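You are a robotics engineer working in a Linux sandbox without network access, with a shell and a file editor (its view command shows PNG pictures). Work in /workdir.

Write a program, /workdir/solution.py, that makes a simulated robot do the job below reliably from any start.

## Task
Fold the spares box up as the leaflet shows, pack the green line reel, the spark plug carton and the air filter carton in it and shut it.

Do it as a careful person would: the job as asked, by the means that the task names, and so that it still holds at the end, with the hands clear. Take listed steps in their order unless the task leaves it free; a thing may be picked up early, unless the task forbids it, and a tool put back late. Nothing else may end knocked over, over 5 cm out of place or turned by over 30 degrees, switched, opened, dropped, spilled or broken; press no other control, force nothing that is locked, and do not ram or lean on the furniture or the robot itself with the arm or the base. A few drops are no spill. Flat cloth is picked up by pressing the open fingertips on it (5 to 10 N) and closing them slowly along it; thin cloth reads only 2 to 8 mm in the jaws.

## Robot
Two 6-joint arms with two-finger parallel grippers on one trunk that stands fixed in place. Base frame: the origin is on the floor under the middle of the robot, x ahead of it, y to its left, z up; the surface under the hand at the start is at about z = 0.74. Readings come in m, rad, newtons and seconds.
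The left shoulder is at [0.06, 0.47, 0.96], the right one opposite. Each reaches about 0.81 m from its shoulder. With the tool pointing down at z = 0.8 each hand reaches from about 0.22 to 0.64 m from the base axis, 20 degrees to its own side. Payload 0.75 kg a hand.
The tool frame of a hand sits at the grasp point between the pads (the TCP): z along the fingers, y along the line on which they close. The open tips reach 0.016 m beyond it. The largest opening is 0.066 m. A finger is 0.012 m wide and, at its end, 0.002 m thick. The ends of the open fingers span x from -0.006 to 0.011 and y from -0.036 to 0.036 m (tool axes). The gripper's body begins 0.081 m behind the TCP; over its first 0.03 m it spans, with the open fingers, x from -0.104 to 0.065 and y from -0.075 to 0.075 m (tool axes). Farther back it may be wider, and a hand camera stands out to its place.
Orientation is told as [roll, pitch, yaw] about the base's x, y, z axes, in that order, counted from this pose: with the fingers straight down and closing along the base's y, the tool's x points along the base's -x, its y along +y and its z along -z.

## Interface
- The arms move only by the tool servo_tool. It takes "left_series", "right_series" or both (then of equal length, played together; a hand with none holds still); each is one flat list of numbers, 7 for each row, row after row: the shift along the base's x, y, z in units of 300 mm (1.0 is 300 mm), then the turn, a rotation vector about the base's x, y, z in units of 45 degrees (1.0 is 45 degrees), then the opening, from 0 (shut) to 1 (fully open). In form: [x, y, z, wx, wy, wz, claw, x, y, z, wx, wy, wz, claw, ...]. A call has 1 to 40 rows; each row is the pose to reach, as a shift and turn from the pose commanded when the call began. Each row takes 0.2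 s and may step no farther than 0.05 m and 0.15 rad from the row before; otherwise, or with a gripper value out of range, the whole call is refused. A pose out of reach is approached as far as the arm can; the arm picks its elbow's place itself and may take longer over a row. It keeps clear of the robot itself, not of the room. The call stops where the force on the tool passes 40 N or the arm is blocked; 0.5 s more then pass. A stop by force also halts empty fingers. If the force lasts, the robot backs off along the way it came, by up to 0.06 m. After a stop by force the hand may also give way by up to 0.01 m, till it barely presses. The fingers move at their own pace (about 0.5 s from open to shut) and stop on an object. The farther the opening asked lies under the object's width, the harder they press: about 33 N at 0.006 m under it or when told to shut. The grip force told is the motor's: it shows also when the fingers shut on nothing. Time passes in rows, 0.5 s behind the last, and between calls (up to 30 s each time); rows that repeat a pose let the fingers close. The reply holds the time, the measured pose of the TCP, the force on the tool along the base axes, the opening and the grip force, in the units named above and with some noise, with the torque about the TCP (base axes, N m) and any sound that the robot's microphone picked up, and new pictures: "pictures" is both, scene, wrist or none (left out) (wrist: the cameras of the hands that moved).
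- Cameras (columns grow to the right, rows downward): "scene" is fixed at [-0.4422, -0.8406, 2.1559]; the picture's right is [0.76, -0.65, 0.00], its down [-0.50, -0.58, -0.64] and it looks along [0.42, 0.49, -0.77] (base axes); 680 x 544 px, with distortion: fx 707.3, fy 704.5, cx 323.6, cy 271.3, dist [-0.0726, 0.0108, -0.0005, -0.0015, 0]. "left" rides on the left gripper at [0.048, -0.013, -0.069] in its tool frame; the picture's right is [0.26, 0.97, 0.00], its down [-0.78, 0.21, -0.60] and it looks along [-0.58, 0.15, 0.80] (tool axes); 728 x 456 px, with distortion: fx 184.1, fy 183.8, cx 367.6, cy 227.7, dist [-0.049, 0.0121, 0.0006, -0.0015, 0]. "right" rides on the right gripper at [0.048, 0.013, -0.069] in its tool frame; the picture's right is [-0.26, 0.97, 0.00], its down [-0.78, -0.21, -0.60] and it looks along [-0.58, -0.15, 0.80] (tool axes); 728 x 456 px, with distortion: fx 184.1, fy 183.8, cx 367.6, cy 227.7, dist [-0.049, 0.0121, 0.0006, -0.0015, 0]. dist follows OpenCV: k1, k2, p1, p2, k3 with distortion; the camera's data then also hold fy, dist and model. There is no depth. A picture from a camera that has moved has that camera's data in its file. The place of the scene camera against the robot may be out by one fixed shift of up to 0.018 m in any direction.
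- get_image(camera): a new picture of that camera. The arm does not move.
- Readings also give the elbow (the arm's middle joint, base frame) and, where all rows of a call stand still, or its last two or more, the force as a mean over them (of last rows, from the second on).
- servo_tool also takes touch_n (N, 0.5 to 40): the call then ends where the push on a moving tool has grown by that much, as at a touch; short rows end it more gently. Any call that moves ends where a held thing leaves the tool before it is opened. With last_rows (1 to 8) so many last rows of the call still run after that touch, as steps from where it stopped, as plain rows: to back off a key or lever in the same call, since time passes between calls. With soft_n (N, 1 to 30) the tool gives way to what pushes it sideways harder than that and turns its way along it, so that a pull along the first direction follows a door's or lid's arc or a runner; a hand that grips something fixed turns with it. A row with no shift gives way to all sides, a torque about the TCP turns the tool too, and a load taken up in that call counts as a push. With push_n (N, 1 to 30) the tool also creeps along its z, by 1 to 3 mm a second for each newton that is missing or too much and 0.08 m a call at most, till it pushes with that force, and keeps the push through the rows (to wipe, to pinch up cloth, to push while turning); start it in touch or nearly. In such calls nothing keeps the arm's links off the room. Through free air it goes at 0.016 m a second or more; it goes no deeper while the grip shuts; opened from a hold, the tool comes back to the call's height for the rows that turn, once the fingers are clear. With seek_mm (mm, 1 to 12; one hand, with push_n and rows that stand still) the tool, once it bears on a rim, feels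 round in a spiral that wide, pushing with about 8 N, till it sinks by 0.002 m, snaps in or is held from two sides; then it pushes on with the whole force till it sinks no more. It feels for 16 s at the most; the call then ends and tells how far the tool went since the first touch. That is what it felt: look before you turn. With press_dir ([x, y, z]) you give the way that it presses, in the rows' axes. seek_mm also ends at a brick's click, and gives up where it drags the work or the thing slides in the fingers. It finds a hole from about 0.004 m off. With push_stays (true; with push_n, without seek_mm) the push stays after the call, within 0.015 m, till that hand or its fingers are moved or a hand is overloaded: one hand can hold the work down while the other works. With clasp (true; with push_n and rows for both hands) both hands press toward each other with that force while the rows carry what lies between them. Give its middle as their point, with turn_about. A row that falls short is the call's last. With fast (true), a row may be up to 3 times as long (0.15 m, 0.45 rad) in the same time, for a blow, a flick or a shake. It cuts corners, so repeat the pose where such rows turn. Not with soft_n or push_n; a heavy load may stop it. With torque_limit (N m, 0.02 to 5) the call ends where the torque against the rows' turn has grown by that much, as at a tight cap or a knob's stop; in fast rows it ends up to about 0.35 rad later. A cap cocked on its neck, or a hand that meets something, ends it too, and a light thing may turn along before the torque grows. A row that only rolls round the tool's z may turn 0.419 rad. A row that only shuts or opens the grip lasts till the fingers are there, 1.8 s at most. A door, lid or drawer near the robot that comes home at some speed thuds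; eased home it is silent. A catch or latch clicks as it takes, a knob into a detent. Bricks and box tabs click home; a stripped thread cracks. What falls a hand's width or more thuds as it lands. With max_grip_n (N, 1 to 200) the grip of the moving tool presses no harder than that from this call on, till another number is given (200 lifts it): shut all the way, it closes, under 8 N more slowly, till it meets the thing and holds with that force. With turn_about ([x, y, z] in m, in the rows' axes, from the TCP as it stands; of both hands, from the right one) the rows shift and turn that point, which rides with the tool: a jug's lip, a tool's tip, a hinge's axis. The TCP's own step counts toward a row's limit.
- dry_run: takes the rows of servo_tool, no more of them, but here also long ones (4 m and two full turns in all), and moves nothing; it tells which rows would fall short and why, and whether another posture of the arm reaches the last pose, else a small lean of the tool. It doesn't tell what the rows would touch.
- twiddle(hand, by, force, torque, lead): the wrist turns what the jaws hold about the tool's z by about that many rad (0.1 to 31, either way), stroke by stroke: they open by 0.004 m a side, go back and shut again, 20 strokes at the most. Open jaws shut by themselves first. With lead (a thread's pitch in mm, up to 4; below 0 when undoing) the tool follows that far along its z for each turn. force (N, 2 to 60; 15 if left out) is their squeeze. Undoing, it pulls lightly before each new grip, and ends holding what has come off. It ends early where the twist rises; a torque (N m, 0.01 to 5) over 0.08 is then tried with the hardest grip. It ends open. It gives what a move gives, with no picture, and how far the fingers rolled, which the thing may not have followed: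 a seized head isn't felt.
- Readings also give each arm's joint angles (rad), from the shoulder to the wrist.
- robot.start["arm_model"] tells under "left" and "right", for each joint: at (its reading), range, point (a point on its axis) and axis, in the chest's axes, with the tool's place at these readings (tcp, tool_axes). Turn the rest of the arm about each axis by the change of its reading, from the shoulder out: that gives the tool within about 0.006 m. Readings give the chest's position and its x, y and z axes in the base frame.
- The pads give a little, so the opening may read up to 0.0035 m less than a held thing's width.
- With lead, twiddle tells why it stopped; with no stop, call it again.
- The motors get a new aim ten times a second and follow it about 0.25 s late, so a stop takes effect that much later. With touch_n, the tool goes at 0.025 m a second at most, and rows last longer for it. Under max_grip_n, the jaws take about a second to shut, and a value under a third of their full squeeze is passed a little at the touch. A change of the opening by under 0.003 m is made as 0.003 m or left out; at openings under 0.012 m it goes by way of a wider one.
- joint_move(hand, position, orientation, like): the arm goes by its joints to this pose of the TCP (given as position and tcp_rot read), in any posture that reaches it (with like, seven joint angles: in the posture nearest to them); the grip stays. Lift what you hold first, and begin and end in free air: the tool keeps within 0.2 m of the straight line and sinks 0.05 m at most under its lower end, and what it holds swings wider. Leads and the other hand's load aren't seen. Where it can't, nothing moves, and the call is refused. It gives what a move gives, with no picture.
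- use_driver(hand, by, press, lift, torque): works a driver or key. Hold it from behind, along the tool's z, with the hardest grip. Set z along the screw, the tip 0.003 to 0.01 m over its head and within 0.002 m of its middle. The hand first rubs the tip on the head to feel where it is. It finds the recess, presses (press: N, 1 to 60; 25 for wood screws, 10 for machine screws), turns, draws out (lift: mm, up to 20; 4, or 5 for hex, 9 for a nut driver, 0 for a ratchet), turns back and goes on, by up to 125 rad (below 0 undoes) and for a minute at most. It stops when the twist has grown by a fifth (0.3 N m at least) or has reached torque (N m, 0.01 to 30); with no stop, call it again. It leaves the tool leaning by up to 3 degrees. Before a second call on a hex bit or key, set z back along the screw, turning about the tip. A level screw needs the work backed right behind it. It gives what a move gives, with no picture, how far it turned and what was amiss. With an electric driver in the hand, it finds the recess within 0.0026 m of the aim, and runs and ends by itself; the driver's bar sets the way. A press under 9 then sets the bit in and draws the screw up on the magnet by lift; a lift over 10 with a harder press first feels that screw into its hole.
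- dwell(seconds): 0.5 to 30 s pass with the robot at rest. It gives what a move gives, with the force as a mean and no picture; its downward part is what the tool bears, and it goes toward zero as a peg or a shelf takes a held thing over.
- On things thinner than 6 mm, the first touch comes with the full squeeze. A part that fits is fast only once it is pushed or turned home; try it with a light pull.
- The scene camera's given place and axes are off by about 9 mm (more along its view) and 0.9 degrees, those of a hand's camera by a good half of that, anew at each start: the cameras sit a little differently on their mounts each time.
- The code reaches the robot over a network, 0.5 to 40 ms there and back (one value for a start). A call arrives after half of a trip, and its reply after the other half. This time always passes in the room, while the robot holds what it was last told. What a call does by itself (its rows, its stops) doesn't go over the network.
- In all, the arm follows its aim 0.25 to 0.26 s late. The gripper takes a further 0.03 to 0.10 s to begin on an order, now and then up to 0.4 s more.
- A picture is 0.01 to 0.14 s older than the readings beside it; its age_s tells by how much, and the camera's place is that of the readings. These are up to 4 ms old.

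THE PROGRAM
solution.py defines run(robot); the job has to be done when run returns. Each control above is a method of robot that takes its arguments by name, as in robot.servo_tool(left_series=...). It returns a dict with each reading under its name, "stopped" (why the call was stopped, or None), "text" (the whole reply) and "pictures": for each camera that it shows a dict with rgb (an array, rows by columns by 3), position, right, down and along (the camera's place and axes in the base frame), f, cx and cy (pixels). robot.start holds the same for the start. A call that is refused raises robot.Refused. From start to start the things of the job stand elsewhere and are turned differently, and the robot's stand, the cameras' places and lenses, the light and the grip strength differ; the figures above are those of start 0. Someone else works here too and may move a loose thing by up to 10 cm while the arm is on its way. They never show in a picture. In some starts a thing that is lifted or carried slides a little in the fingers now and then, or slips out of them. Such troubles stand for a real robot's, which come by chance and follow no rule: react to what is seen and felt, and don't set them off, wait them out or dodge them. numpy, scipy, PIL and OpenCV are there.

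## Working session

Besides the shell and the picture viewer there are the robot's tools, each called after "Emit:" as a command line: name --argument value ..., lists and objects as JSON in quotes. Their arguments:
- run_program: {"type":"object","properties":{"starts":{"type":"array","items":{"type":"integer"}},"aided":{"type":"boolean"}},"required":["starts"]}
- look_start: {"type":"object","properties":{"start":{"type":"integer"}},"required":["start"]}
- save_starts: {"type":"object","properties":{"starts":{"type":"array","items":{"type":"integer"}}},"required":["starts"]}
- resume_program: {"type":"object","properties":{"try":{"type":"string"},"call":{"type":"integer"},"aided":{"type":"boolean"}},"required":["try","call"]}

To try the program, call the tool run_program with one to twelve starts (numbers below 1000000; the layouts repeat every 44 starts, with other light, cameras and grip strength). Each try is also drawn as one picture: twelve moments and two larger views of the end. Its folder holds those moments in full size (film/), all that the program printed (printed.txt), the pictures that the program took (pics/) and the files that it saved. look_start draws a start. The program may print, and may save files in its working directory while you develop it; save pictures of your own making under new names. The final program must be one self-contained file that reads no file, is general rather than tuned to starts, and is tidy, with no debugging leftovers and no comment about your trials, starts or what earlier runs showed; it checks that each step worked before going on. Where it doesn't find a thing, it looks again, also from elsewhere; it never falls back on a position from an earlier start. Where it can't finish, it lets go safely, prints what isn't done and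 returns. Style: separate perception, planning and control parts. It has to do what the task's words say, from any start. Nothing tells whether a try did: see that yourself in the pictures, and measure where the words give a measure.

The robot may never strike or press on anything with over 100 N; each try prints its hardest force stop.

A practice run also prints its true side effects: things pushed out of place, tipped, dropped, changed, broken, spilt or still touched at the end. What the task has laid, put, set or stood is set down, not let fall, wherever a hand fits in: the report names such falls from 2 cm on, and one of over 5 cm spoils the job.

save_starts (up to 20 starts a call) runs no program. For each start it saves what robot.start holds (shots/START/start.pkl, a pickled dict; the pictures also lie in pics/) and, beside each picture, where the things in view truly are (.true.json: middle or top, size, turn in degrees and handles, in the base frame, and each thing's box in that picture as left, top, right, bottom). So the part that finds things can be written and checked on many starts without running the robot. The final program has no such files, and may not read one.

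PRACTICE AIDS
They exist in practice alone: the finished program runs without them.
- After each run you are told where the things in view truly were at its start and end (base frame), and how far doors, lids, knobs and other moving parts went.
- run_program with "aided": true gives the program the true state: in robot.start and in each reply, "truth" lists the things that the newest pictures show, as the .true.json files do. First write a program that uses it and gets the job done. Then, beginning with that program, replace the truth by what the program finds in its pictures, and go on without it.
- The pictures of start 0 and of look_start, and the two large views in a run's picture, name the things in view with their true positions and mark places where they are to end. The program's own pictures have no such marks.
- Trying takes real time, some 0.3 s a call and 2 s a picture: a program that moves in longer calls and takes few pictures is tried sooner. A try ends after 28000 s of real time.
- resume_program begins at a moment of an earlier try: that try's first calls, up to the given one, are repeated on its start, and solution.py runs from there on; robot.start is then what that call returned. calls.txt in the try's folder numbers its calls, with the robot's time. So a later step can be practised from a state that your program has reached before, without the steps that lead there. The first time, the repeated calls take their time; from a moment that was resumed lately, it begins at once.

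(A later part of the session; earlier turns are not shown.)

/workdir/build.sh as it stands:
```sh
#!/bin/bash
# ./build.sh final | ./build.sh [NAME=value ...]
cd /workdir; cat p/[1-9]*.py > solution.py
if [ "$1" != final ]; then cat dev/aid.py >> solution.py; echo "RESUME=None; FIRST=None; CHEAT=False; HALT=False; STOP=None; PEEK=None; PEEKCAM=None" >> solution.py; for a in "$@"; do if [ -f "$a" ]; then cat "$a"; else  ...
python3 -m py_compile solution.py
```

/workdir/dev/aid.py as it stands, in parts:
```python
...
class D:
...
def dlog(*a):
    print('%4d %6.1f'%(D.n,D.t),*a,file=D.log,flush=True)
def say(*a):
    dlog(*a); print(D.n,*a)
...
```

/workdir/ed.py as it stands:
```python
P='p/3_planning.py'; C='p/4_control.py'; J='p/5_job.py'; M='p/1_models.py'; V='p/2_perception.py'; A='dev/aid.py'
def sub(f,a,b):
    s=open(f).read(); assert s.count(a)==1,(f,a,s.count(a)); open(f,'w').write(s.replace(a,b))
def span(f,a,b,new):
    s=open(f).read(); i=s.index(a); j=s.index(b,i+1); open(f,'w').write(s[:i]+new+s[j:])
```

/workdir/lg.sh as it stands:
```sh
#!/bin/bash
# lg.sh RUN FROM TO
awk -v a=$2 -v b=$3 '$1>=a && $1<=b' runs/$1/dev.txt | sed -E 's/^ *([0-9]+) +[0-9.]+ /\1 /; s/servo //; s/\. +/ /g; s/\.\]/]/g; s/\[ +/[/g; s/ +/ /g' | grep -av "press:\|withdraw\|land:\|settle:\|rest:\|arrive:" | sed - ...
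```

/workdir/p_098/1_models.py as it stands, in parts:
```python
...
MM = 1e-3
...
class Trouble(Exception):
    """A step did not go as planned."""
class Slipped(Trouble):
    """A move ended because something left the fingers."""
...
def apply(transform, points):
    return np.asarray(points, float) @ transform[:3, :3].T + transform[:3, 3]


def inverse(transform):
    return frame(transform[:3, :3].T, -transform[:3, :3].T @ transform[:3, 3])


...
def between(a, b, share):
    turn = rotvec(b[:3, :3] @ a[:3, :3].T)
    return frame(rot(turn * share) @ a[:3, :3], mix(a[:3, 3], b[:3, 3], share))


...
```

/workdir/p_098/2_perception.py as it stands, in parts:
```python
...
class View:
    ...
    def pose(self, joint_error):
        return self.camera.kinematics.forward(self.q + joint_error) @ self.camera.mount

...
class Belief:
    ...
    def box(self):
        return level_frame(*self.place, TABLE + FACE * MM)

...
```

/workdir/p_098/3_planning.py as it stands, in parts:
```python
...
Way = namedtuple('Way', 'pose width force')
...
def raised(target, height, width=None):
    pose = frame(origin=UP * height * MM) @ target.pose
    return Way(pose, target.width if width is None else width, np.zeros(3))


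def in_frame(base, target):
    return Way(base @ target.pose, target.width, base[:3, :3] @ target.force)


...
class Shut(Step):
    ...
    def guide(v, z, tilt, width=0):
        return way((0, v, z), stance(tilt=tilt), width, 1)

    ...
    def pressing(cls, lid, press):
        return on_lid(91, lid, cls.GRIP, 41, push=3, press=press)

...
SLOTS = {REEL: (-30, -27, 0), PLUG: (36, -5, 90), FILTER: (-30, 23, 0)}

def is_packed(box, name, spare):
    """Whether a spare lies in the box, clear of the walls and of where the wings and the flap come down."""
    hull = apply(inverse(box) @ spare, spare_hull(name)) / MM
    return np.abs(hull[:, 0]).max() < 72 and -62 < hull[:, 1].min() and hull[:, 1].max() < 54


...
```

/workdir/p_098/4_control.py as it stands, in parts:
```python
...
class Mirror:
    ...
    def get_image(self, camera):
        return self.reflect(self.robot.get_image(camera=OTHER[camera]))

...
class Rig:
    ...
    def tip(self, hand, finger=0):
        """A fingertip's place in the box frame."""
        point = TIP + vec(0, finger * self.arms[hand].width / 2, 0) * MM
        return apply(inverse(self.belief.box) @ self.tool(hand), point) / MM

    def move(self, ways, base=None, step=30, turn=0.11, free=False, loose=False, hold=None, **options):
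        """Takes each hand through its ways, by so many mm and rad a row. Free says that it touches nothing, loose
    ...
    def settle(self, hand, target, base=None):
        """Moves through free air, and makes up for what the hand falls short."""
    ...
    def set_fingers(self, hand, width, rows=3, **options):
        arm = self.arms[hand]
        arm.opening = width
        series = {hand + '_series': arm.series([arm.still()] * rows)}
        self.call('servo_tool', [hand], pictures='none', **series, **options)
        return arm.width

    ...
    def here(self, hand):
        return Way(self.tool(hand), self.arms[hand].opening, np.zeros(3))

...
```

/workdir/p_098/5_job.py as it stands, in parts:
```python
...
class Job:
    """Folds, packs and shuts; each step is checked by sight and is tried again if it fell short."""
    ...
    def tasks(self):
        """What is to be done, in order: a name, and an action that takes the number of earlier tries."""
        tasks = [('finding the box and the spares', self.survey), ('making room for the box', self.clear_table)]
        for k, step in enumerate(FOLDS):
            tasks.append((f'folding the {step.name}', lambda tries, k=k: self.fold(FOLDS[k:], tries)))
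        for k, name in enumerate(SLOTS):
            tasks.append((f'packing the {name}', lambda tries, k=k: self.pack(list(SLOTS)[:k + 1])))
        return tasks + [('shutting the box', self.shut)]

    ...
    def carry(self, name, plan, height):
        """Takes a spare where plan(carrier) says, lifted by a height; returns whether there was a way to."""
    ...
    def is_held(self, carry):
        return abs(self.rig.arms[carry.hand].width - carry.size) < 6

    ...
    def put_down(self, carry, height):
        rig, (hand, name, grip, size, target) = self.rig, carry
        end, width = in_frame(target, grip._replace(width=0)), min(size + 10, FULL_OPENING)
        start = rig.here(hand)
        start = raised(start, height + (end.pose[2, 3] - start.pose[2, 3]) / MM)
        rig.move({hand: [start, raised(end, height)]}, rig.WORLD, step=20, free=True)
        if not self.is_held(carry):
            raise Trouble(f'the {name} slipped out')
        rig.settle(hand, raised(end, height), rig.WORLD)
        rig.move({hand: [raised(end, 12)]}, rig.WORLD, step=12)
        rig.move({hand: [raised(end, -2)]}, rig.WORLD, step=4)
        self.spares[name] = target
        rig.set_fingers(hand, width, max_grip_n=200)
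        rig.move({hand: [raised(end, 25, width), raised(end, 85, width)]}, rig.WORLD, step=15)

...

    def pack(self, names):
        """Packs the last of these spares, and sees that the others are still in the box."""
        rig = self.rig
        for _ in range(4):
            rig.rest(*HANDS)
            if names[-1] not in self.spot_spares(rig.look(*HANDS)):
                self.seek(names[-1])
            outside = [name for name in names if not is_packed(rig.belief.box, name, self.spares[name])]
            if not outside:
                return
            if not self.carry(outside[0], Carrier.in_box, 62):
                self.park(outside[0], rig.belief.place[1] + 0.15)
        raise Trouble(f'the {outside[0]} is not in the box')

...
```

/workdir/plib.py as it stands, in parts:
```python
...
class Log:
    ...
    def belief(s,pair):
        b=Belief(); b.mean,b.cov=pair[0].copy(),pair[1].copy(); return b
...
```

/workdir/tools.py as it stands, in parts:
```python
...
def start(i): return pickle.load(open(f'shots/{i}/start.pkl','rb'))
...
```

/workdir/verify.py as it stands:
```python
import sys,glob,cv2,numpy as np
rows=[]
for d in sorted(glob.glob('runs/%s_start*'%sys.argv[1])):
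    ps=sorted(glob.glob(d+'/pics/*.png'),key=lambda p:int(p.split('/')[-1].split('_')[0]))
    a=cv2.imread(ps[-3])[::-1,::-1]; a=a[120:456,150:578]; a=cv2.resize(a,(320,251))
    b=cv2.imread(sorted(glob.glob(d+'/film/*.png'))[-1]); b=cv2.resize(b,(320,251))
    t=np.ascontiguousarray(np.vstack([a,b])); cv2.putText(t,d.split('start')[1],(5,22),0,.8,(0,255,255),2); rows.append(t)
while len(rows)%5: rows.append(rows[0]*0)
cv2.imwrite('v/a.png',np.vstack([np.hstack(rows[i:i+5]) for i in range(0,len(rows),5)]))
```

View /workdir/v/a.png

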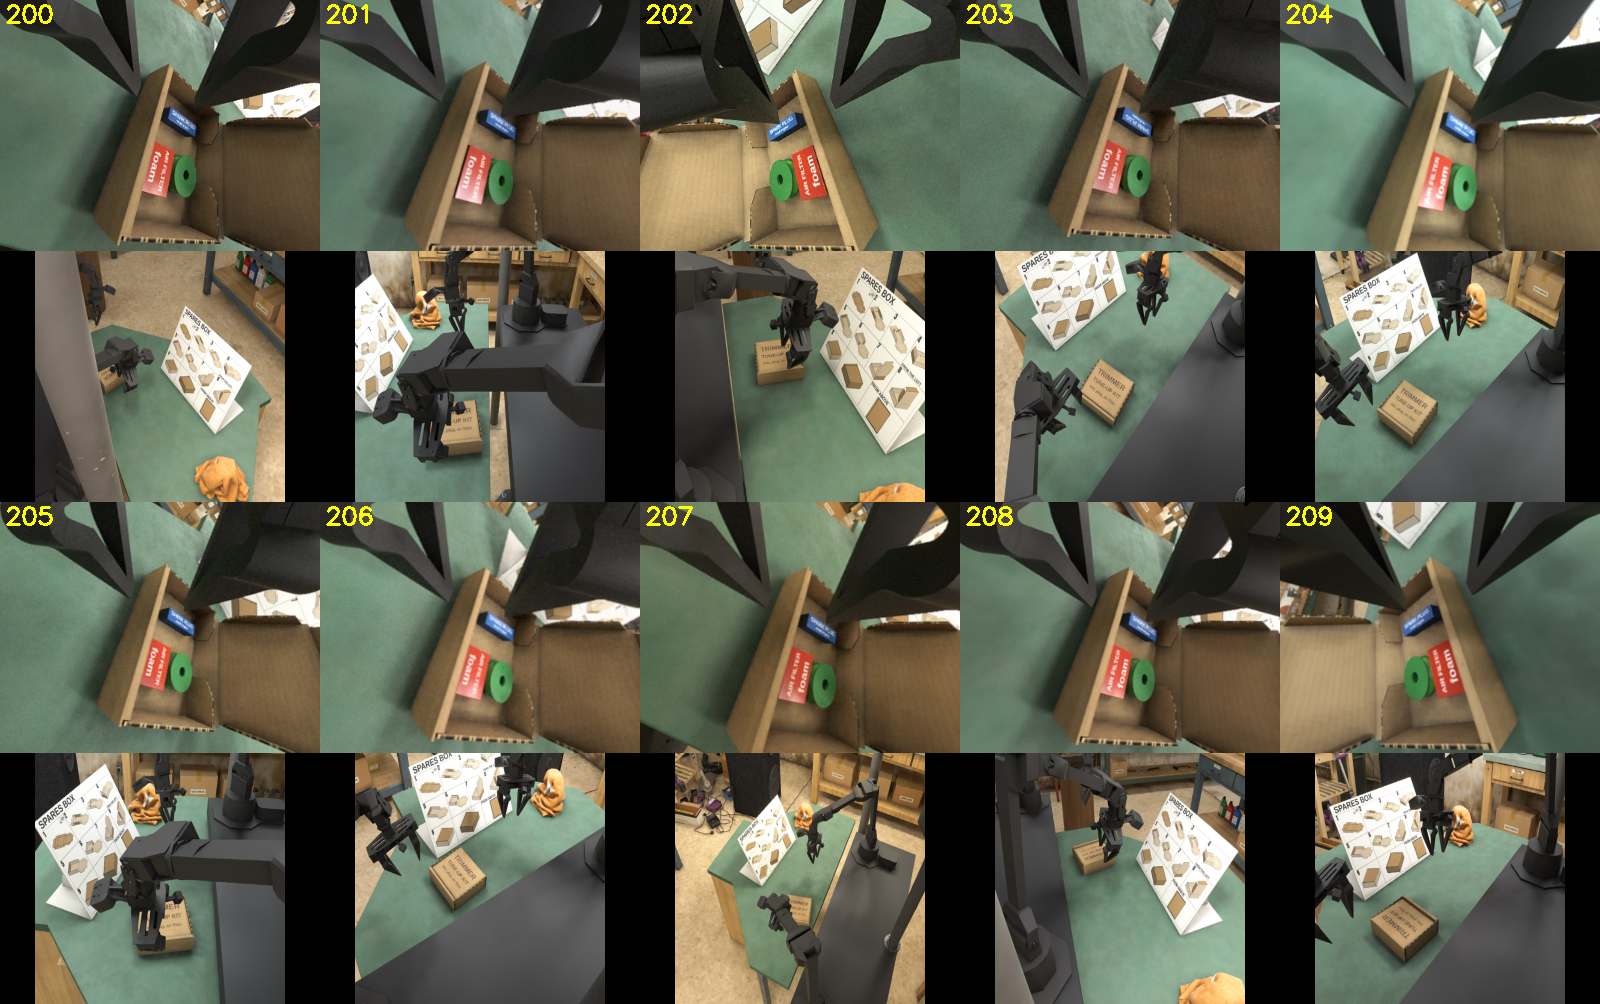

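```bash
cd /workdir; cat dev/gremlin.py; grep -a "== packing\|== making\|== folding the far side" runs/095_start49/dev.txt runs/094_start60/dev.txt; for s in 200 201 202 203 204 205 206 207 208 209; do echo $s $(grep -c joint_move runs/098_start$s/calls.txt) $(grep -c dwell runs/098_start$s/calls.txt) $(grep joint_move runs/098_start$s/calls.txt | awk '{printf "%s ", $1}'); done; grep -n dwell runs/098_start206/calls.txt | awk '{printf "%s ", $1}'
```

```text
import random
def nudge(kind):
    if getattr(D,'for_rig',None) is not D.rig: D.for_rig=D.rig; D.rnd=random.Random(int(D.rig.arms['left'].kinematics.home[0]*1e4)); D.left={'box':2,'spare':2}
    if D.left[kind] and D.rnd.random()<{'box':.1,'spare':.3}[kind]:
        D.left[kind]-=1; a=D.rnd.uniform(0,6.28); r=D.rnd.uniform(.03,.1); say('GREMLIN',kind,round(r*1000),round(np.degrees(a))); return np.array([r*np.cos(a),r*np.sin(a),D.rnd.uniform(-.3,.3)])
_arrive=Rig.arrive
def arrive(s,hand,hover,outcomes=()):
    if s.holder is None and not any(s.is_low(h) for h in HANDS) and 'shut' not in D.task:
        d=nudge('box')
        if d is not None: s.belief.mean[:3]+=d
    return _arrive(s,hand,hover,outcomes)
Rig.arrive=arrive
_close=Job.close_in
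def close_in(s,carry):
    d=nudge('spare')
    if d is not None: s.spares[carry.name]=frame(origin=(*d[:2],0))@s.spares[carry.name]@frame(rot(UP*d[2]))
    return _close(s,carry)
Job.close_in=close_in
runs/095_start49/dev.txt:  10    7.0 == making room for the box 0
runs/095_start49/dev.txt:  86  101.4 == folding the far side 0
runs/095_start49/dev.txt: 495  846.3 == packing the green line reel 0
runs/095_start49/dev.txt: 521  878.1 == packing the spark plug carton 0
runs/095_start49/dev.txt: 547  912.6 == packing the air filter carton 0
runs/094_start60/dev.txt:  14   18.5 == making room for the box 0
runs/094_start60/dev.txt:  83  113.4 == folding the far side 0
runs/094_start60/dev.txt: 459  823.4 == packing the green line reel 0
runs/094_start60/dev.txt: 485  858.2 == packing the spark plug carton 0
runs/094_start60/dev.txt: 509  893.4 == packing the air filter carton 0
200 4 13 1 3 256 275
201 3 13 1 3 277
202 5 14 1 3 12 14 338
203 4 13 1 3 267 311
204 6 14 1 3 28 31 281 325
205 3 13 1 3 276
206 5 13 1 3 229 232 295
207 4 13 1 3 276 422
208 3 13 1 3 287
209 5 14 1 3 12 14 303
117:117 166:166 204:204 226:226 266:266 312:312 334:334 365:365 413:413 442:442 463:463 468:468 580:580 
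```

```bash
cd /workdir && cat > dev/drop.py <<'E'
_put=Job.put_down
def put_down(s,carry,height):
    if DROPS and carry.target is not s.spares[carry.name] and carry.name not in getattr(D,'dropped',()):
        share=DROPS.pop(0); D.dropped=getattr(D,'dropped',())+(carry.name,)
        rig,(hand,name,grip,size,target)=s.rig,carry
        end=in_frame(target,grip._replace(width=0)); start=rig.here(hand); up=raised(start,height+(end.pose[2,3]-start.pose[2,3])/MM); over=raised(end,height)
        if share<0: ways=[raised(start,25)]
        else:
            d=np.linalg.norm((over.pose-up.pose)[:2,3]); ways=[up,Way(between(up.pose,over.pose,max(0,1-share*MM/d)),0,np.zeros(3))]
        rig.move({hand:ways},rig.WORLD,step=20,free=True)
        say('DROP',name,share,np.round(rig.tip(hand))); rig.set_fingers(hand,min(size+8,66)); rig.set_fingers(hand,0,5); rig.arms[hand].astray=True
        x=D.things[name]; raise Slipped('test drop')
    return _put(s,carry,height)
Job.put_down=put_down
_spot=Job.spot_spares
def spot_spares(s,views,names=SLOTS):
    r=_spot(s,views,names)
    dlog('   spot',[(n.split()[1],n in r,np.round(apply(inverse(s.rig.belief.box),D.things[n]['centre'])*1000).tolist(),D.things[n].get('tilt')) for n in names if n in D.things and n in getattr(D,'dropped',())]); return r
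Job.spot_spares=spot_spares
E
./build.sh "RESUME='095_start49'" "DROPS=[-1,150,0]" dev/drop.py
```

```text
(no output)
```

Emit:
resume_program --try "095_start49" --call 495 --aided true

```text
start 49: the program ran to its end; ended at 1076 s after 156 calls; force stops 1, the hardest at 40 N; side effects: sb filter was dropped, not set down; air filter carton was let fall 6 cm into its place; picture: runs/099_start49/film.png
truly, at the start (base frame, m): spares box middle [0.389, -0.159, 0.741], turned 167.0 degrees; green line reel middle [0.266, 0.209, 0.749], turned -76.0 degrees; spares box inside top [0.388, -0.16, 0.743], turned 167.0 degrees; spark plug carton middle [0.403, 0.194, 0.749], turned -94.0 degrees; air filter carton middle [0.469, 0.131, 0.748], turned -106.0 degrees; spares box right side middle [0.287, -0.136, 0.741], turned to 0.0 degrees (shut 90.0, open 0.0); spares box right back ear middle [0.267, -0.227, 0.741], turned to 0.0 degrees (shut 90.0, open 0.0); spares box back wall middle [0.368, -0.251, 0.741], turned to -0.0 degrees (shut 90.0, open 0.0); spares box right front ear middle [0.308, -0.042, 0.741], turned to -0.0 degrees (shut 90.0, open 0.0); spares box front wall middle [0.409, -0.067, 0.741], turned to -0.0 degrees (shut 90.0, open 0.0); spares box wall top middle [0.415, -0.042, 0.741], turned to -0.0 degrees (shut 90.0, open 0.0); spares box inner wall middle [0.421, -0.017, 0.741], turned to 0.0 degrees (shut 90.0, open 0.0); spares box right lid wing middle [0.256, -0.32, 0.741], turned to 0.0 degrees (shut 90.0, open 0.0); spares box left side middle [0.49, -0.182, 0.741], turned to 0.0 degrees (shut 90.0, open 0.0); spares box lid middle [0.349, -0.338, 0.741], turned to -0.0 degrees (shut 90.0, open 0.0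); spares box left back ear middle [0.47, -0.273, 0.741], turned to 0.0 degrees (shut 90.0, open 0.0)
truly, at the end (base frame, m): spares box middle [0.357, 0.018, 0.741], turned -172.0 degrees; spares box inside top [0.357, 0.016, 0.743], turned -172.0 degrees; spares box wall top middle [0.347, 0.086, 0.787], turned to 88.7 degrees (shut 90.0, open 0.0); spares box front wall middle [0.347, 0.089, 0.764], turned to 89.4 degrees (shut 90.0, open 0.0); spares box inner wall middle [0.348, 0.082, 0.764], turned to 90.4 degrees (shut 90.0, open 0.0); spares box lid flap middle [0.348, 0.077, 0.762], turned to 84.2 degrees (shut 90.0, open 0.0); spares box back wall middle [0.368, -0.054, 0.764], turned to 87.4 degrees (shut 90.0, open 0.0); spares box lid middle [0.358, 0.011, 0.783], turned to 95.4 degrees (shut 90.0, open 0.0); spares box left side middle [0.437, 0.03, 0.764], turned to 91.6 degrees (shut 90.0, open 0.0); spares box right side middle [0.277, 0.006, 0.764], turned to 91.6 degrees (shut 90.0, open 0.0); spares box right lid wing middle [0.283, 0.002, 0.766], turned to 95.2 degrees (shut 90.0, open 0.0); spares box leaflet middle [0.646, -0.173, 0.873], turned -97.0 degrees; orange t-shirt middle [0.534, -0.572, 0.777], its own corners (two of the hem, then the upper outer ends) [[0.462, -0.571, 0.741], [0.533, -0.558, 0.742], [0.586, -0.661, 0.741], [0.485, -0.498, 0.742]], the middle of its top edge [0.623, -0.583, 0.745], 18% lying open
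truly, parts that move: spares box right side turns from 90 (shut) to 0 (open) degrees: 0 at the start, 0 to 147.5 on the way, 91.6 at the end; spares box right back ear turns from 90 (shut) to 0 (open) degrees: 0 at the start, -31.3 to 161 on the way, 89.5 at the end; spares box back wall turns from 90 (shut) to 0 (open) degrees: -0 at the start, -0.6 to 90.7 on the way, 87.4 at the end; spares box right front ear turns from 90 (shut) to 0 (open) degrees: -0 at the start, -31.3 to 149.1 on the way, 89.6 at the end; spares box front wall turns from 90 (shut) to 0 (open) degrees: -0 at the start, -0 to 90.7 on the way, 89.4 at the end; spares box wall top turns from 90 (shut) to 0 (open) degrees: -0 at the start, -14 to 90.6 on the way, 88.7 at the end; spares box inner wall turns from 90 (shut) to 0 (open) degrees: 0 at the start, 0 to 121.1 on the way, 90.4 at the end; spares box right lid wing turns from 90 (shut) to 0 (open) degrees: 0 at the start, 0 to 163.7 on the way, 95.2 at the end
095_start49
resumed ('packing the green line reel', 0) 846.3 846.3
510 DROP green line reel -1 [ 41. 244.  30.]
513 TROUBLE reen line reel 0 test drop pack:2126>carry:1849>put_down:2329
513 green line ree@495 19s 0.357 0.019 8 
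544 green line ree@519 29s 0.357 0.019 8 
559 DROP spark plug carton 150 [ 62. 150.  68.]
562 TROUBLE rk plug carton 0 test drop pack:2126>carry:1849>put_down:2329
562 spark plug car@544 25s 0.357 0.019 8 
595 spark plug car@568 44s 0.356 0.019 8 
609 DROP air filter carton 0 [-32.  26.  68.]
612 TROUBLE  filter carton 0 test drop pack:2126>carry:1849>put_down:2329
612 air filter car@595 31s 0.356 0.019 8 
622 air filter car@618 1s 0.356 0.019 8 
641 STOP shut:2151 row 5 (right hand): the force on the tool passed its limit at 40 N (the re
641 TROUBLE utting the box 0 stopped in row 5 (right hand): the force on the tool passed  move:1616>call:1577
641 shutting the b@622 42s 0.357 0.021 8 NBE=90 back=88 lid=95 flap=85
651 shutting the b@649 0s 0.357 0.018 8 
651 END t=1075 pics=31
```

```bash
cd /workdir && sed -n 2151p solution.py; ./lg.sh 099_start49 632 651 | cut -c1-170; grep -a "spot \[(" runs/099_start49/dev.txt | cut -c1-170 | sed -n 1,40p | awk 'NR%2==1'
```

```text
        rig.move({'left': [step.guide(82, 46, 40, 17), step.guide(95, 60, 40, 17)]}, step=6, loose=True)
634 shut:2140 r n25 w0.0 F[-4 -6 3] tip[0 -37 66] back=91 lid=60
635 shut:2141 l n30 w15.4 F[3 1 -5] tip[3 70 39] lid=57 flap=85
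636 shut:2146 l n12 w15.6 F[-3 6 -0] tip[3 72 38] r n12 w0.0 F[-2 -6 6] tip[1 -34 67] lid=58 flap=102
637 shut:2146 l n5 w15.6 F[-4 6 0] tip[1 71 38] r n5 w0.0 F[2 -1 8] tip[2 -35 66] back=89 lid=63
638 shut:2146 l n6 w15.5 F[-3 5 -0] tip[1 70 38] r n6 w0.0 F[2 -2 11] tip[1 -36 59] back=87 lid=74
639 shut:2146 l n7 w15.5 F[3 -3 -6] tip[-1 71 35] r n7 w0.0 F[-1 -8 17] tip[0 -36 52] NBE=90 lid=85 FBE=90 flap=98
640 shut:2146 l n8 w15.5 F[3 -4 -6] tip[-1 70 35] r n8 w0.0 F[-2 -6 22] tip[0 -34 50] lid=91 flap=100
641 shut:2151 l n11 w16.0 F[-2 2 2] tip[-1 74 42] back=88 lid=95 flap=85
641 STOP shut:2151 row 5 (right hand): the force on the tool passed its limit at 40 N (the re
641 stopped in row 5 (right hand): the force on the tool passed its limit at 40 N (the readings are from after the stop); the commanded pose is now the measured one
641 TROUBLE utting the box 0 stopped in row 5 (right hand): the force on the tool passed move:1616>call:1577
641 shutting the b@622 42s 0.357 0.021 8 NBE=90 back=88 lid=95 flap=85
649 == shutting the box 1
651 look lr (0.357, 0.018, 8.0, 0) err [-4.5 2 0.7] top 98/89 back 88/87 lid 91/95 flap 61/84 FFE 85/90 FBE 95/90 NFE 81/90 NBE 99/90
651 shutting the b@649 0s 0.357 0.018 8 
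651 END t=1075 pics=31
 523  873.4    spot [('line', True, [46.0, 243.0, 8.0], 0)]
 528  877.1    spot [('line', True, [46.0, 243.0, 8.0], 0)]
 548  903.0    spot [('line', True, [-24.0, -28.0, 11.0], 0)]
 575  947.0    spot [('plug', True, [63.0, 149.0, 8.0], 0)]
 595  982.1    spot [('line', True, [-24.0, -28.0, 11.0], 0), ('plug', True, [41.0, -6.0, 11.0], 0)]
 622 1023.4    spot [('line', True, [-25.0, -28.0, 11.0], 0), ('plug', True, [41.0, -6.0, 11.0], 0), ('filter', True, [-30.0, 24.0, 10.0], 0)]
```

```bash
cd /workdir && cat > solution.py <<'E'
def run(robot):
    s=robot.start; print(s['stopped']); print({k:v for k,v in s.items() if k.endswith(('position','force','width'))})
    print([(x['name'][11:],x['now']) for x in s.get('truth',[]) if 'now' in x])
    robot.get_image(camera='left'); robot.get_image(camera='scene')
E
sed -n 222,234p runs/098_start206/calls.txt
```

```text
222 344.8 s servo_tool
223 345.5 s servo_tool
224 347.1 s servo_tool
225 352.3 s servo_tool
226 356.9 s dwell
227 359.9 s servo_tool
228 361.6 s servo_tool
229 362.4 s joint_move
230 364.2 s servo_tool
231 365.7 s servo_tool
232 366.5 s joint_move
233 370.9 s servo_tool
234 371.7 s servo_tool
```

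Emit:
resume_program --try "098_start206" --call 227 --aided true

```text
start 206: the program ran to its end; ended at 360 s after 2 calls; force stops 1, the hardest at 40 N; side effects: spares box is still touched; picture: runs/100_start206/film.png
truly, at the start (base frame, m): spares box middle [0.352, -0.159, 0.741], turned -171.0 degrees; green line reel middle [0.222, 0.146, 0.749], turned -109.0 degrees; spares box inside top [0.352, -0.16, 0.743], turned -171.0 degrees; spark plug carton middle [0.339, 0.186, 0.749], turned -76.0 degrees; air filter carton middle [0.438, 0.189, 0.748], turned -68.0 degrees; spares box right front ear middle [0.234, -0.078, 0.741], turned to -0.0 degrees (shut 90.0, open 0.0); spares box front wall middle [0.338, -0.065, 0.741], turned to -0.0 degrees (shut 90.0, open 0.0); spares box wall top middle [0.334, -0.04, 0.741], turned to -0.0 degrees (shut 90.0, open 0.0); spares box inner wall middle [0.33, -0.015, 0.741], turned to 0.0 degrees (shut 90.0, open 0.0); spares box right side middle [0.249, -0.174, 0.741], turned to 0.0 degrees (shut 90.0, open 0.0); spares box left front ear middle [0.44, -0.048, 0.741], turned to -0.0 degrees (shut 90.0, open 0.0); spares box left side middle [0.455, -0.143, 0.741], turned to 0.0 degrees (shut 90.0, open 0.0); spares box right back ear middle [0.263, -0.267, 0.741], turned to 0.0 degrees (shut 90.0, open 0.0); spares box back wall middle [0.366, -0.252, 0.741], turned to -0.0 degrees (shut 90.0, open 0.0); spares box leaflet middle [0.6, -0.157, 0.873], turned -84.0 degrees; spares box left back ear middle [0.468, -0.236, 0.741], turned to 0.0 degrees (shut 90.0, open 0.0)
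truly, at the end (base frame, m): spares box middle [0.358, 0.006, 0.741], turned -180.0 degrees; green line reel middle [0.378, 0.262, 0.749], turned -109.0 degrees; spares box inside top [0.358, 0.005, 0.743], turned -180.0 degrees; spark plug carton middle [0.378, 0.341, 0.749], turned -77.0 degrees; air filter carton middle [0.457, 0.261, 0.748], turned -65.0 degrees; spares box right front ear middle [0.303, 0.076, 0.766], turned to 87.2 degrees (shut 90.0, open 0.0); spares box back wall middle [0.359, -0.088, 0.742], turned to 0.1 degrees (shut 90.0, open 0.0); spares box front wall middle [0.358, 0.101, 0.742], turned to 0.1 degrees (shut 90.0, open 0.0); spares box wall top middle [0.358, 0.126, 0.742], turned to -0.0 degrees (shut 90.0, open 0.0); spares box right side middle [0.275, 0.006, 0.764], turned to 85.3 degrees (shut 90.0, open 0.0); spares box left back ear middle [0.444, -0.087, 0.764], turned to -0.5 degrees (shut 90.0, open 0.0); spares box right back ear middle [0.27, -0.087, 0.763], turned to -12.6 degrees (shut 90.0, open 0.0); spares box inner wall middle [0.358, 0.152, 0.742], turned to -0.0 degrees (shut 90.0, open 0.0); spares box left front ear middle [0.414, 0.077, 0.768], turned to 85.9 degrees (shut 90.0, open 0.0); spares box left side middle [0.443, 0.007, 0.764], turned to 82.2 degrees (shut 90.0, open 0.0); spares box lid middle [0.359, -0.177, 0.742], turned to -0.1 degrees (shut 90.0, open 0.0)
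truly, parts that move: spares box right front ear turns from 90 (shut) to 0 (open) degrees: -0 at the start, -29.3 to 150.9 on the way, 87.2 at the end; spares box front wall turns from 90 (shut) to 0 (open) degrees: -0 at the start, -0 to 0.1 on the way, 0.1 at the end; spares box wall top turns from 90 (shut) to 0 (open) degrees: -0 at the start, -0.1 to -0 on the way, -0 at the end; spares box inner wall turns from 90 (shut) to 0 (open) degrees: 0 at the start, 0 to 0.1 on the way, -0 at the end; spares box right side turns from 90 (shut) to 0 (open) degrees: 0 at the start, 0 to 147 on the way, 85.3 at the end; spares box left front ear turns from 90 (shut) to 0 (open) degrees: -0 at the start, -15.6 to 149 on the way, 85.9 at the end; spares box left side turns from 90 (shut) to 0 (open) degrees: 0 at the start, 0 to 141.8 on the way, 82.2 at the end; spares box right back ear turns from 90 (shut) to 0 (open) degrees: 0 at the start, -29.2 to 0 on the way, -12.6 at the end
stopped in row 12 (right hand): the force on the tool passed its limit at 40 N (the readings are from after the stop); the commanded pose is now the measured one
{'left_position': [0.316, 0.083, 0.7821], 'left_contact_force': [0.5, 0.9, -0.9], 'left_width': 0.025, 'left_grasp_force': 0.0, 'right_position': [0.3528, -0.0482, 0.7547], 'right_contact_force': [-1.2, -1.2, 4.1], 'right_width': 0.06, 'right_grasp_force': 0.1, 'chest position': [-0.0001, -0.0002, 0.96]}
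[('right front ear', 87.2), ('back wall', 0.1), ('front wall', 0.1), ('wall top', -0.0), ('right side', 85.3), ('left back ear', -0.5), ('right back ear', -12.6), ('inner wall', -0.0), ('left front ear', 85.9), ('left side', 82.2), ('lid', -0.1)]
```

```bash
cd /workdir && ./build.sh final && python3 - <<'E'
import re,glob,collections,numpy as np
mx=collections.defaultdict(list)
for f in sorted(glob.glob('runs/09[45]_start*/dev.txt')):
    task=''; cur={}
    for l in open(f,errors='ignore'):
        m=re.search(r'== (.*) \d$',l)
        if m: task=m[1][12:] if m[1].startswith('folding') else m[1][:8]
        for k,pat in (('H',r'H\[([^\]]*)\]'),('F',r'F\[([^\]]*)\]')):
            for m in re.finditer(pat,l):
                v=np.linalg.norm([float(x) for x in m[1].split()]); cur[task,k]=max(cur.get((task,k),0),v)
    for k,v in cur.items(): mx[k].append(v)
for k,v in mx.items():
    if max(v)>22: print(k,'median %.0f max %.0f'%(np.median(v),max(v)))
E
```

```text
('far side', 'F') median 24 max 30
('far side', 'H') median 24 max 27
('near side', 'F') median 26 max 28
('near side', 'H') median 26 max 28
('far front ear', 'F') median 19 max 25
('near front ear', 'F') median 18 max 22
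('front', 'F') median 30 max 37
('front', 'H') median 24 max 27
('near back ear', 'H') median 19 max 22
('far wing', 'F') median 24 max 25
('far wing', 'H') median 24 max 27
('near wing', 'F') median 24 max 32
('near wing', 'H') median 24 max 28
('flap', 'F') median 24 max 26
('flap', 'H') median 24 max 25
('shutting', 'F') median 19 max 32
```

```bash
cd /workdir && python3 - <<'E'
from ed import *
sub(J,"""        rig.move({hand: [start, raised(end, height)]}, rig.WORLD, step=20, free=True)
        if not self.is_held(carry):
            raise Trouble(f'the {name} slipped out')
        rig.settle(hand, raised(end, height), rig.WORLD)
""","""        over, low = raised(end, height), raised(end, 35)
        rig.move({hand: [start, over, over, low]}, rig.WORLD, step=20, free=True)
        if not self.is_held(carry):
            raise Trouble(f'the {name} slipped out')
        rig.settle(hand, low, rig.WORLD)
""")
sub(J,"""        rig.move({'left': [step.guide(82, 46, 40, 17), step.guide(95, 60, 40, 17)]}, step=6, loose=True)
        rig.move({'right': [step.pressing(91, 12)] * 2}, step=5)
""","""        rig.move({'left': [step.guide(82, 46, 40, 17), step.guide(95, 60, 40, 17)], 'right': [step.pressing(91, 11)]},
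                 step=6, loose=True)
""")
sub(J,"""lambda tries, k=k: self.pack(list(SLOTS)[:k + 1])))""","""lambda tries, k=k: self.pack(list(SLOTS)[:k + 1], tries)))""")
sub(J,'''    def pack(self, names):
        """Packs the last of these spares, and sees that the others are still in the box."""
        rig = self.rig
''','''    def pack(self, names, tries):
        """Packs the last of these spares, and sees that the others are still in the box. One that lies too
        close to a wall to be taken again is left there in the end."""
        rig, leeway = self.rig, 10 if tries > 1 else 0
''')
sub(J,"if not is_packed(rig.belief.box, name, self.spares[name])]\n            if not outside","if not is_packed(rig.belief.box, name, self.spares[name], leeway)]\n            if not outside")
sub(P,"def is_packed(box, name, spare):","def is_packed(box, name, spare, leeway=0):")
sub(P,"""    return np.abs(hull[:, 0]).max() < 72 and -62 < hull[:, 1].min() and hull[:, 1].max() < 54
""","""    return max(np.abs(hull[:, 0]).max() - 72, -62 - hull[:, 1].min(), hull[:, 1].max() - 54) < leeway
""")
E
awk 'length>120' p/*.py; ./build.sh "RESUME='095_start49'" "DROPS=[45,72,100]" dev/drop.py
```

```text
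(no output)
```

Emit:
resume_program --try "095_start49" --call 495 --aided true

```text
start 49: the program ran to its end; ended at 1047 s after 164 calls; force stops 0; side effects: sb line was dropped, not set down; green line reel was let fall 6 cm into its place; air filter carton was let fall 4 cm into its place; picture: runs/101_start49/film.png
truly, at the start (base frame, m): spares box middle [0.389, -0.159, 0.741], turned 167.0 degrees; green line reel middle [0.266, 0.209, 0.749], turned -76.0 degrees; spares box inside top [0.388, -0.16, 0.743], turned 167.0 degrees; spark plug carton middle [0.403, 0.194, 0.749], turned -94.0 degrees; air filter carton middle [0.469, 0.131, 0.748], turned -106.0 degrees; spares box right side middle [0.287, -0.136, 0.741], turned to 0.0 degrees (shut 90.0, open 0.0); spares box right back ear middle [0.267, -0.227, 0.741], turned to 0.0 degrees (shut 90.0, open 0.0); spares box back wall middle [0.368, -0.251, 0.741], turned to -0.0 degrees (shut 90.0, open 0.0); spares box right front ear middle [0.308, -0.042, 0.741], turned to -0.0 degrees (shut 90.0, open 0.0); spares box front wall middle [0.409, -0.067, 0.741], turned to -0.0 degrees (shut 90.0, open 0.0); spares box wall top middle [0.415, -0.042, 0.741], turned to -0.0 degrees (shut 90.0, open 0.0); spares box inner wall middle [0.421, -0.017, 0.741], turned to 0.0 degrees (shut 90.0, open 0.0); spares box right lid wing middle [0.256, -0.32, 0.741], turned to 0.0 degrees (shut 90.0, open 0.0); spares box left side middle [0.49, -0.182, 0.741], turned to 0.0 degrees (shut 90.0, open 0.0); spares box lid middle [0.349, -0.338, 0.741], turned to -0.0 degrees (shut 90.0, open 0.0); spares box left back ear middle [0.47, -0.273, 0.741], turned to 0.0 degrees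 (shut 90.0, open 0.0)
truly, at the end (base frame, m): spares box middle [0.357, 0.019, 0.741], turned -172.0 degrees; green line reel middle [0.333, 0.038, 0.752], turned -44.0 degrees; spares box inside top [0.357, 0.018, 0.743], turned -172.0 degrees; spark plug carton middle [0.393, 0.018, 0.752], turned -82.0 degrees; air filter carton middle [0.362, 0.065, 0.773], turned -24.0 degrees; spares box lid flap middle [0.377, -0.13, 0.906], turned to 62.1 degrees (shut 90.0, open 0.0); spares box lid middle [0.375, -0.113, 0.831], turned to 25.2 degrees (shut 90.0, open 0.0); spares box right lid wing middle [0.298, -0.109, 0.841], turned to 95.5 degrees (shut 90.0, open 0.0); spares box wall top middle [0.348, 0.087, 0.787], turned to 88.7 degrees (shut 90.0, open 0.0); spares box left lid wing middle [0.447, -0.09, 0.841], turned to 97.2 degrees (shut 90.0, open 0.0); spares box front wall middle [0.348, 0.091, 0.764], turned to 89.4 degrees (shut 90.0, open 0.0); spares box inner wall middle [0.349, 0.084, 0.764], turned to 90.4 degrees (shut 90.0, open 0.0); spares box right front ear middle [0.296, 0.08, 0.763], turned to 89.6 degrees (shut 90.0, open 0.0); spares box back wall middle [0.369, -0.069, 0.756], turned to 40.1 degrees (shut 90.0, open 0.0); spares box right back ear middle [0.311, -0.054, 0.763], turned to 93.7 degrees (shut 90.0, open 0.0); spares box left side middle [0.437, 0.03, 0.764], turned to 91.6 degrees (shut 90.0, open 0.0)
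truly, parts that move: spares box right side turns from 90 (shut) to 0 (open) degrees: 0 at the start, 0 to 91.6 on the way, 91.6 at the end; spares box right back ear turns from 90 (shut) to 0 (open) degrees: 0 at the start, 0 to 93.8 on the way, 93.7 at the end; spares box back wall turns from 90 (shut) to 0 (open) degrees: -0 at the start, -0 to 46.2 on the way, 40.1 at the end; spares box right front ear turns from 90 (shut) to 0 (open) degrees: -0 at the start, -0 to 89.6 on the way, 89.6 at the end; spares box front wall turns from 90 (shut) to 0 (open) degrees: -0 at the start, -0 to 89.4 on the way, 89.4 at the end; spares box wall top turns from 90 (shut) to 0 (open) degrees: -0 at the start, -0 to 88.8 on the way, 88.7 at the end; spares box inner wall turns from 90 (shut) to 0 (open) degrees: 0 at the start, 0 to 90.4 on the way, 90.4 at the end; spares box right lid wing turns from 90 (shut) to 0 (open) degrees: 0 at the start, 0 to 95.6 on the way, 95.5 at the end
095_start49
resumed ('packing the green line reel', 0) 846.3 846.3
510 DROP green line reel 45 [-21.  19.  69.]
513 TROUBLE reen line reel 0 test drop pack:2128>carry:1849>put_down:2331
513 green line ree@495 23s 0.357 0.019 8 
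537 green line ree@519 16s 0.357 0.019 8 
552 DROP spark plug carton 72 [46. 69. 65.]
555 TROUBLE rk plug carton 0 test drop pack:2128>carry:1849>put_down:2331
555 spark plug car@537 28s 0.357 0.019 8 
587 LOST (0.357, 0.019, 8.0, 0) [0.4 0.  0.1] NFE 82/90 top 97/89 back 47/40
587 TROUBLE rk plug carton 1 the box does not look as expected pack:2123>look:1587>track_box:2233>track_box:818
587 spark plug car@561 32s 0.357 0.019 8 back=40 lid=25
595 spark plug car@591 1s 0.357 0.019 8 
610 DROP air filter carton 100 [17. 53. 69.]
613 TROUBLE  filter carton 0 test drop pack:2128>carry:1849>put_down:2331
613 air filter car@595 25s 0.357 0.019 8 
623 LOST (0.357, 0.019, 8.0, 0) [0.4 0.  0.1] NFE 81/90 NW 100/96 top 98/89 lid 31/25
623 TROUBLE  filter carton 1 the box does not look as expected pack:2123>look:1587>track_box:2233>track_box:818
623 air filter car@619 1s 0.357 0.019 8 
631 LOST (0.357, 0.019, 8.0, 0) [0.4 0.  0.1] NFE 81/90 NW 100/96 top 98/89 lid 31/25
631 TROUBLE  filter carton 2 the box does not look as expected pack:2123>look:1587>track_box:2233>track_box:818
631 air filter car@627 1s 0.357 0.019 8 
655 TROUBLE  filter carton 3 the air filter carton is not to be seen pack:2124>seek:1836
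655 air filter car@635 18s 0.357 0.019 8 
Not done (the air filter carton is not to be seen): packing the air filter carton, shutting the box
659 END t=1046 pics=43
```

```bash
cd /workdir && cp solution.py x/dev_101.py && cat > solution.py <<'E'
def run(robot):
    s=robot.start; print(s['stopped'], s.get('heard')); print({k:v for k,v in s.items() if k.endswith(('position','force','width'))})
    print([(x['name'],x['centre'],x.get('tilt')) for x in s.get('truth',[]) if 'box' not in x['name']])
E
sed -n 18,33p runs/098_start204/calls.txt | tr '\n' ';'; echo; sed -n 414,426p runs/098_start207/calls.txt | tr '\n' ';'; echo; grep -al "left the tool" runs/0[89]*/dev.txt | head -30 | tr '\n' ' '; grep -a -B1 "left the tool" runs/0[89]*/dev.txt | grep -a "STOP" | grep -av "roll_front\|shut" | cut -c1-200 | head
```

```text
18 23.9 s servo_tool;19 23.9 s get_image;20 24.7 s servo_tool;21 25.4 s servo_tool;22 26.1 s servo_tool;23 27.2 s servo_tool;24 30.3 s servo_tool;25 32.6 s servo_tool;26 33.6 s dwell;27 35.1 s servo_tool;28 35.8 s joint_move;29 37.5 s servo_tool;30 38.4 s servo_tool;31 39.1 s joint_move;32 39.8 s servo_tool;33 40.5 s servo_tool;
414 696.4 s servo_tool;415 697.4 s servo_tool;416 699.9 s servo_tool;417 703.3 s servo_tool;418 705.3 s servo_tool;419 706.0 s servo_tool;420 706.0 s get_image;421 708.5 s servo_tool;422 709.3 s joint_move;423 713.4 s servo_tool;424 715.6 s servo_tool;425 721.6 s servo_tool;426 722.3 s servo_tool;
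runs/086_start36/dev.txt runs/087_start20/dev.txt runs/090_start41/dev.txt runs/093_start41/dev.txt runs/086_start36/dev.txt: 545  933.0 STOP :1938>carry:1707>put_down:1720 row 7 (left hand): the held thing left the tool; the commanded pose is now
runs/086_start36/dev.txt: 591 1006.6 STOP :1938>carry:1707>put_down:1720 row 9 (left hand): the held thing left the tool; the commanded pose is now
```

```bash
cd /workdir && grep -a "" runs/086_start36/dev.txt | awk '($1>=544 && $1<=546) || ($1>=590 && $1<=592)' | cut -c1-190 | grep -av "^ *[0-9]* *[0-9.]* stopped"; grep -a "put_down\|pick_up" runs/086_start36/dev.txt | grep -a "n[0-9][0-9] " | cut -c1-140
```

```text
 544  930.5 servo y:1706>pick_up:1714>set_fingers:1505 l n6 w18.2 F[ 1. -0.  4.] tip[ 62. 241.   3.]  
 545  933.0 servo pack:1938>carry:1707>put_down:1720 l n17 w3.0 F[ 1. -0.  0.] tip[ 59. 199.  67.]  
 545  933.0 STOP :1938>carry:1707>put_down:1720 row 7 (left hand): the held thing left the tool; the commanded pose is now
 545  933.0 TROUBLE rk plug carton 0 stopped in row 7 (left hand): the held thing left the tool;  pack:1938>carry:1707>put_down:1720>move:1468>call:1429
 545  933.0 spark plug car@532 16s 0.353 0.011 8 
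 546  934.7 servo withdraw:1625>lift:1550 l n5 w17.0 F[-0.  1. -2.] tip[ 57. 200. 134.]  
 590 1004.3 servo y:1706>pick_up:1714>set_fingers:1505 l n6 w50.5 F[ 1. -0.  2.] tip[155. 225.   5.]  
 591 1006.6 servo pack:1938>carry:1707>put_down:1720 l n40 w37.0 F[ 1. -0. -2.] tip[141. 207.  69.]  
 591 1006.6 STOP :1938>carry:1707>put_down:1720 row 9 (left hand): the held thing left the tool; the commanded pose is now
 591 1006.6 TROUBLE  filter carton 0 stopped in row 9 (left hand): the held thing left the tool;  pack:1938>carry:1707>put_down:1720>move:1468>call:1429
 591 1006.6 air filter car@576 30s 0.353 0.011 8 
 592 1008.3 servo withdraw:1625>lift:1550 l n5 w51.0 F[ 1. -0. -2.] tip[139. 208. 134.]  
  24   36.2 servo 6>park:1732>carry:1707>put_down:1720 l n11 w18.5 F[ 4. -2. -2.] tip[-206.  334.   43.]  
  44   61.6 servo 6>park:1732>carry:1707>put_down:1720 l n10 w47.0 F[ 2. -3. -2.] tip[-289.  299.   41.]  
  68  100.1 servo 6>park:1732>carry:1707>put_down:1720 l n11 w37.2 F[ 4. -2. -2.] tip[-118.  369.   41.]  
 522  903.6 servo pack:1938>carry:1707>put_down:1720 l n24 w47.0 F[-3.  6.  0.] tip[-34. -28.  66.]  
 545  933.0 servo pack:1938>carry:1707>put_down:1720 l n17 w3.0 F[ 1. -0.  0.] tip[ 59. 199.  67.]  
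 566  960.9 servo pack:1938>carry:1707>put_down:1720 l n17 w18.2 F[-3.  4.  0.] tip[34. -3. 69.]  
 591 1006.6 servo pack:1938>carry:1707>put_down:1720 l n40 w37.0 F[ 1. -0. -2.] tip[141. 207.  69.]  
 614 1054.8 servo pack:1938>carry:1707>put_down:1720 l n40 w50.5 F[-4.  4.  1.] tip[10. 70. 68.]  
 615 1057.5 servo pack:1938>carry:1707>put_down:1720 l n11 w50.5 F[-2.  5.  1.] tip[-31.  21.  70.]  
```

Emit:
resume_program --try "098_start204" --call 25 --aided true

```text
start 204: the program ran to its end; ended at 33 s after 0 calls; force stops 0; side effects: green line reel was let fall 3 cm into its place; picture: runs/102_start204/film.png
truly, at the start (base frame, m): spares box middle [0.414, -0.157, 0.741], turned 168.0 degrees; green line reel middle [0.265, 0.157, 0.749], turned -65.0 degrees; spares box inside top [0.414, -0.158, 0.743], turned 168.0 degrees; spark plug carton middle [0.373, 0.204, 0.749], turned -110.0 degrees; air filter carton middle [0.456, 0.159, 0.748], turned -105.0 degrees; spares box right front ear middle [0.332, -0.041, 0.741], turned to -0.0 degrees (shut 90.0, open 0.0); spares box right side middle [0.312, -0.135, 0.741], turned to 0.0 degrees (shut 90.0, open 0.0); spares box inner wall middle [0.444, -0.014, 0.741], turned to 0.0 degrees (shut 90.0, open 0.0); spares box wall top middle [0.439, -0.039, 0.741], turned to -0.0 degrees (shut 90.0, open 0.0); spares box right back ear middle [0.293, -0.227, 0.741], turned to 0.0 degrees (shut 90.0, open 0.0); spares box front wall middle [0.433, -0.064, 0.741], turned to -0.0 degrees (shut 90.0, open 0.0); spares box back wall middle [0.395, -0.249, 0.741], turned to -0.0 degrees (shut 90.0, open 0.0); spares box right lid wing middle [0.284, -0.319, 0.741], turned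 to 0.0 degrees (shut 90.0, open 0.0); spares box lid middle [0.377, -0.336, 0.741], turned to -0.0 degrees (shut 90.0, open 0.0); spares box left front ear middle [0.536, -0.083, 0.741], turned to -0.0 degrees (shut 90.0, open 0.0); spares box left side middle [0.516, -0.178, 0.741], turned to 0.0 degrees (shut 90.0, open 0.0)
truly, at the end (base frame, m): spares box middle [0.414, -0.157, 0.741], turned 168.0 degrees; green line reel middle [0.288, 0.183, 0.749], turned -73.0 degrees; spares box inside top [0.414, -0.158, 0.743], turned 168.0 degrees; spark plug carton middle [0.373, 0.204, 0.749], turned -110.0 degrees; air filter carton middle [0.456, 0.159, 0.748], turned -105.0 degrees; spares box back wall middle [0.395, -0.249, 0.741], turned to -0.0 degrees (shut 90.0, open 0.0); spares box lid middle [0.377, -0.336, 0.741], turned to -0.0 degrees (shut 90.0, open 0.0); spares box left back ear middle [0.497, -0.269, 0.741], turned to 0.0 degrees (shut 90.0, open 0.0); spares box left lid wing middle [0.468, -0.358, 0.741], turned to 0.0 degrees (shut 90.0, open 0.0); spares box right back ear middle [0.293, -0.227, 0.741], turned to 0.0 degrees (shut 90.0, open 0.0); spares box right lid wing middle [0.284, -0.319, 0.741], turned to 0.0 degrees (shut 90.0, open 0.0); spares box left side middle [0.516, -0.178, 0.741], turned to 0.0 degrees (shut 90.0, open 0.0); spares box lid flap middle [0.359, -0.419, 0.741], turned to 0.0 degrees (shut 90.0, open 0.0); spares box right side middle [0.312, -0.135, 0.741], turned to 0.0 degrees (shut 90.0, open 0.0); spares box right front ear middle [0.332, -0.041, 0.741], turned to -0.0 degrees (shut 90.0, open 0.0); spares box inner wall middle [0.444, -0.014, 0.741], turned to 0.0 degrees (shut 90.0, open 0.0)
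truly, parts that move: spares box right front ear turns from 90 (shut) to 0 (open) degrees: -0 at the start, -0 to -0 on the way, -0 at the end; spares box right side turns from 90 (shut) to 0 (open) degrees: 0 at the start, 0 to 0 on the way, 0 at the end; spares box inner wall turns from 90 (shut) to 0 (open) degrees: 0 at the start, 0 to 0 on the way, 0 at the end; spares box wall top turns from 90 (shut) to 0 (open) degrees: -0 at the start, -0 to -0 on the way, -0 at the end; spares box right back ear turns from 90 (shut) to 0 (open) degrees: 0 at the start, 0 to 0 on the way, 0 at the end; spares box front wall turns from 90 (shut) to 0 (open) degrees: -0 at the start, -0 to -0 on the way, -0 at the end; spares box back wall turns from 90 (shut) to 0 (open) degrees: -0 at the start, -0 to -0 on the way, -0 at the end; spares box right lid wing turns from 90 (shut) to 0 (open) degrees: 0 at the start, 0 to 0 on the way, 0 at the end
stopped in row 6 (left hand): the held thing left the tool; the commanded pose is now the measured one None
{'left_position': [0.3167, 0.2128, 0.7963], 'left_contact_force': [-1.4, 0.8, 1.4], 'left_width': 0.0326, 'left_grasp_force': 0.0, 'right_position': [0.4127, -0.2779, 0.9227], 'right_contact_force': [-1.0, -0.6, -0.3], 'right_width': 0.066, 'right_grasp_force': 0.1, 'chest position': [0.0, -0.0001, 0.9602]}
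[('green line reel', [0.288, 0.183, 0.749], 0), ('spark plug carton', [0.373, 0.204, 0.749], 0), ('air filter carton', [0.456, 0.159, 0.748], 0)]
```

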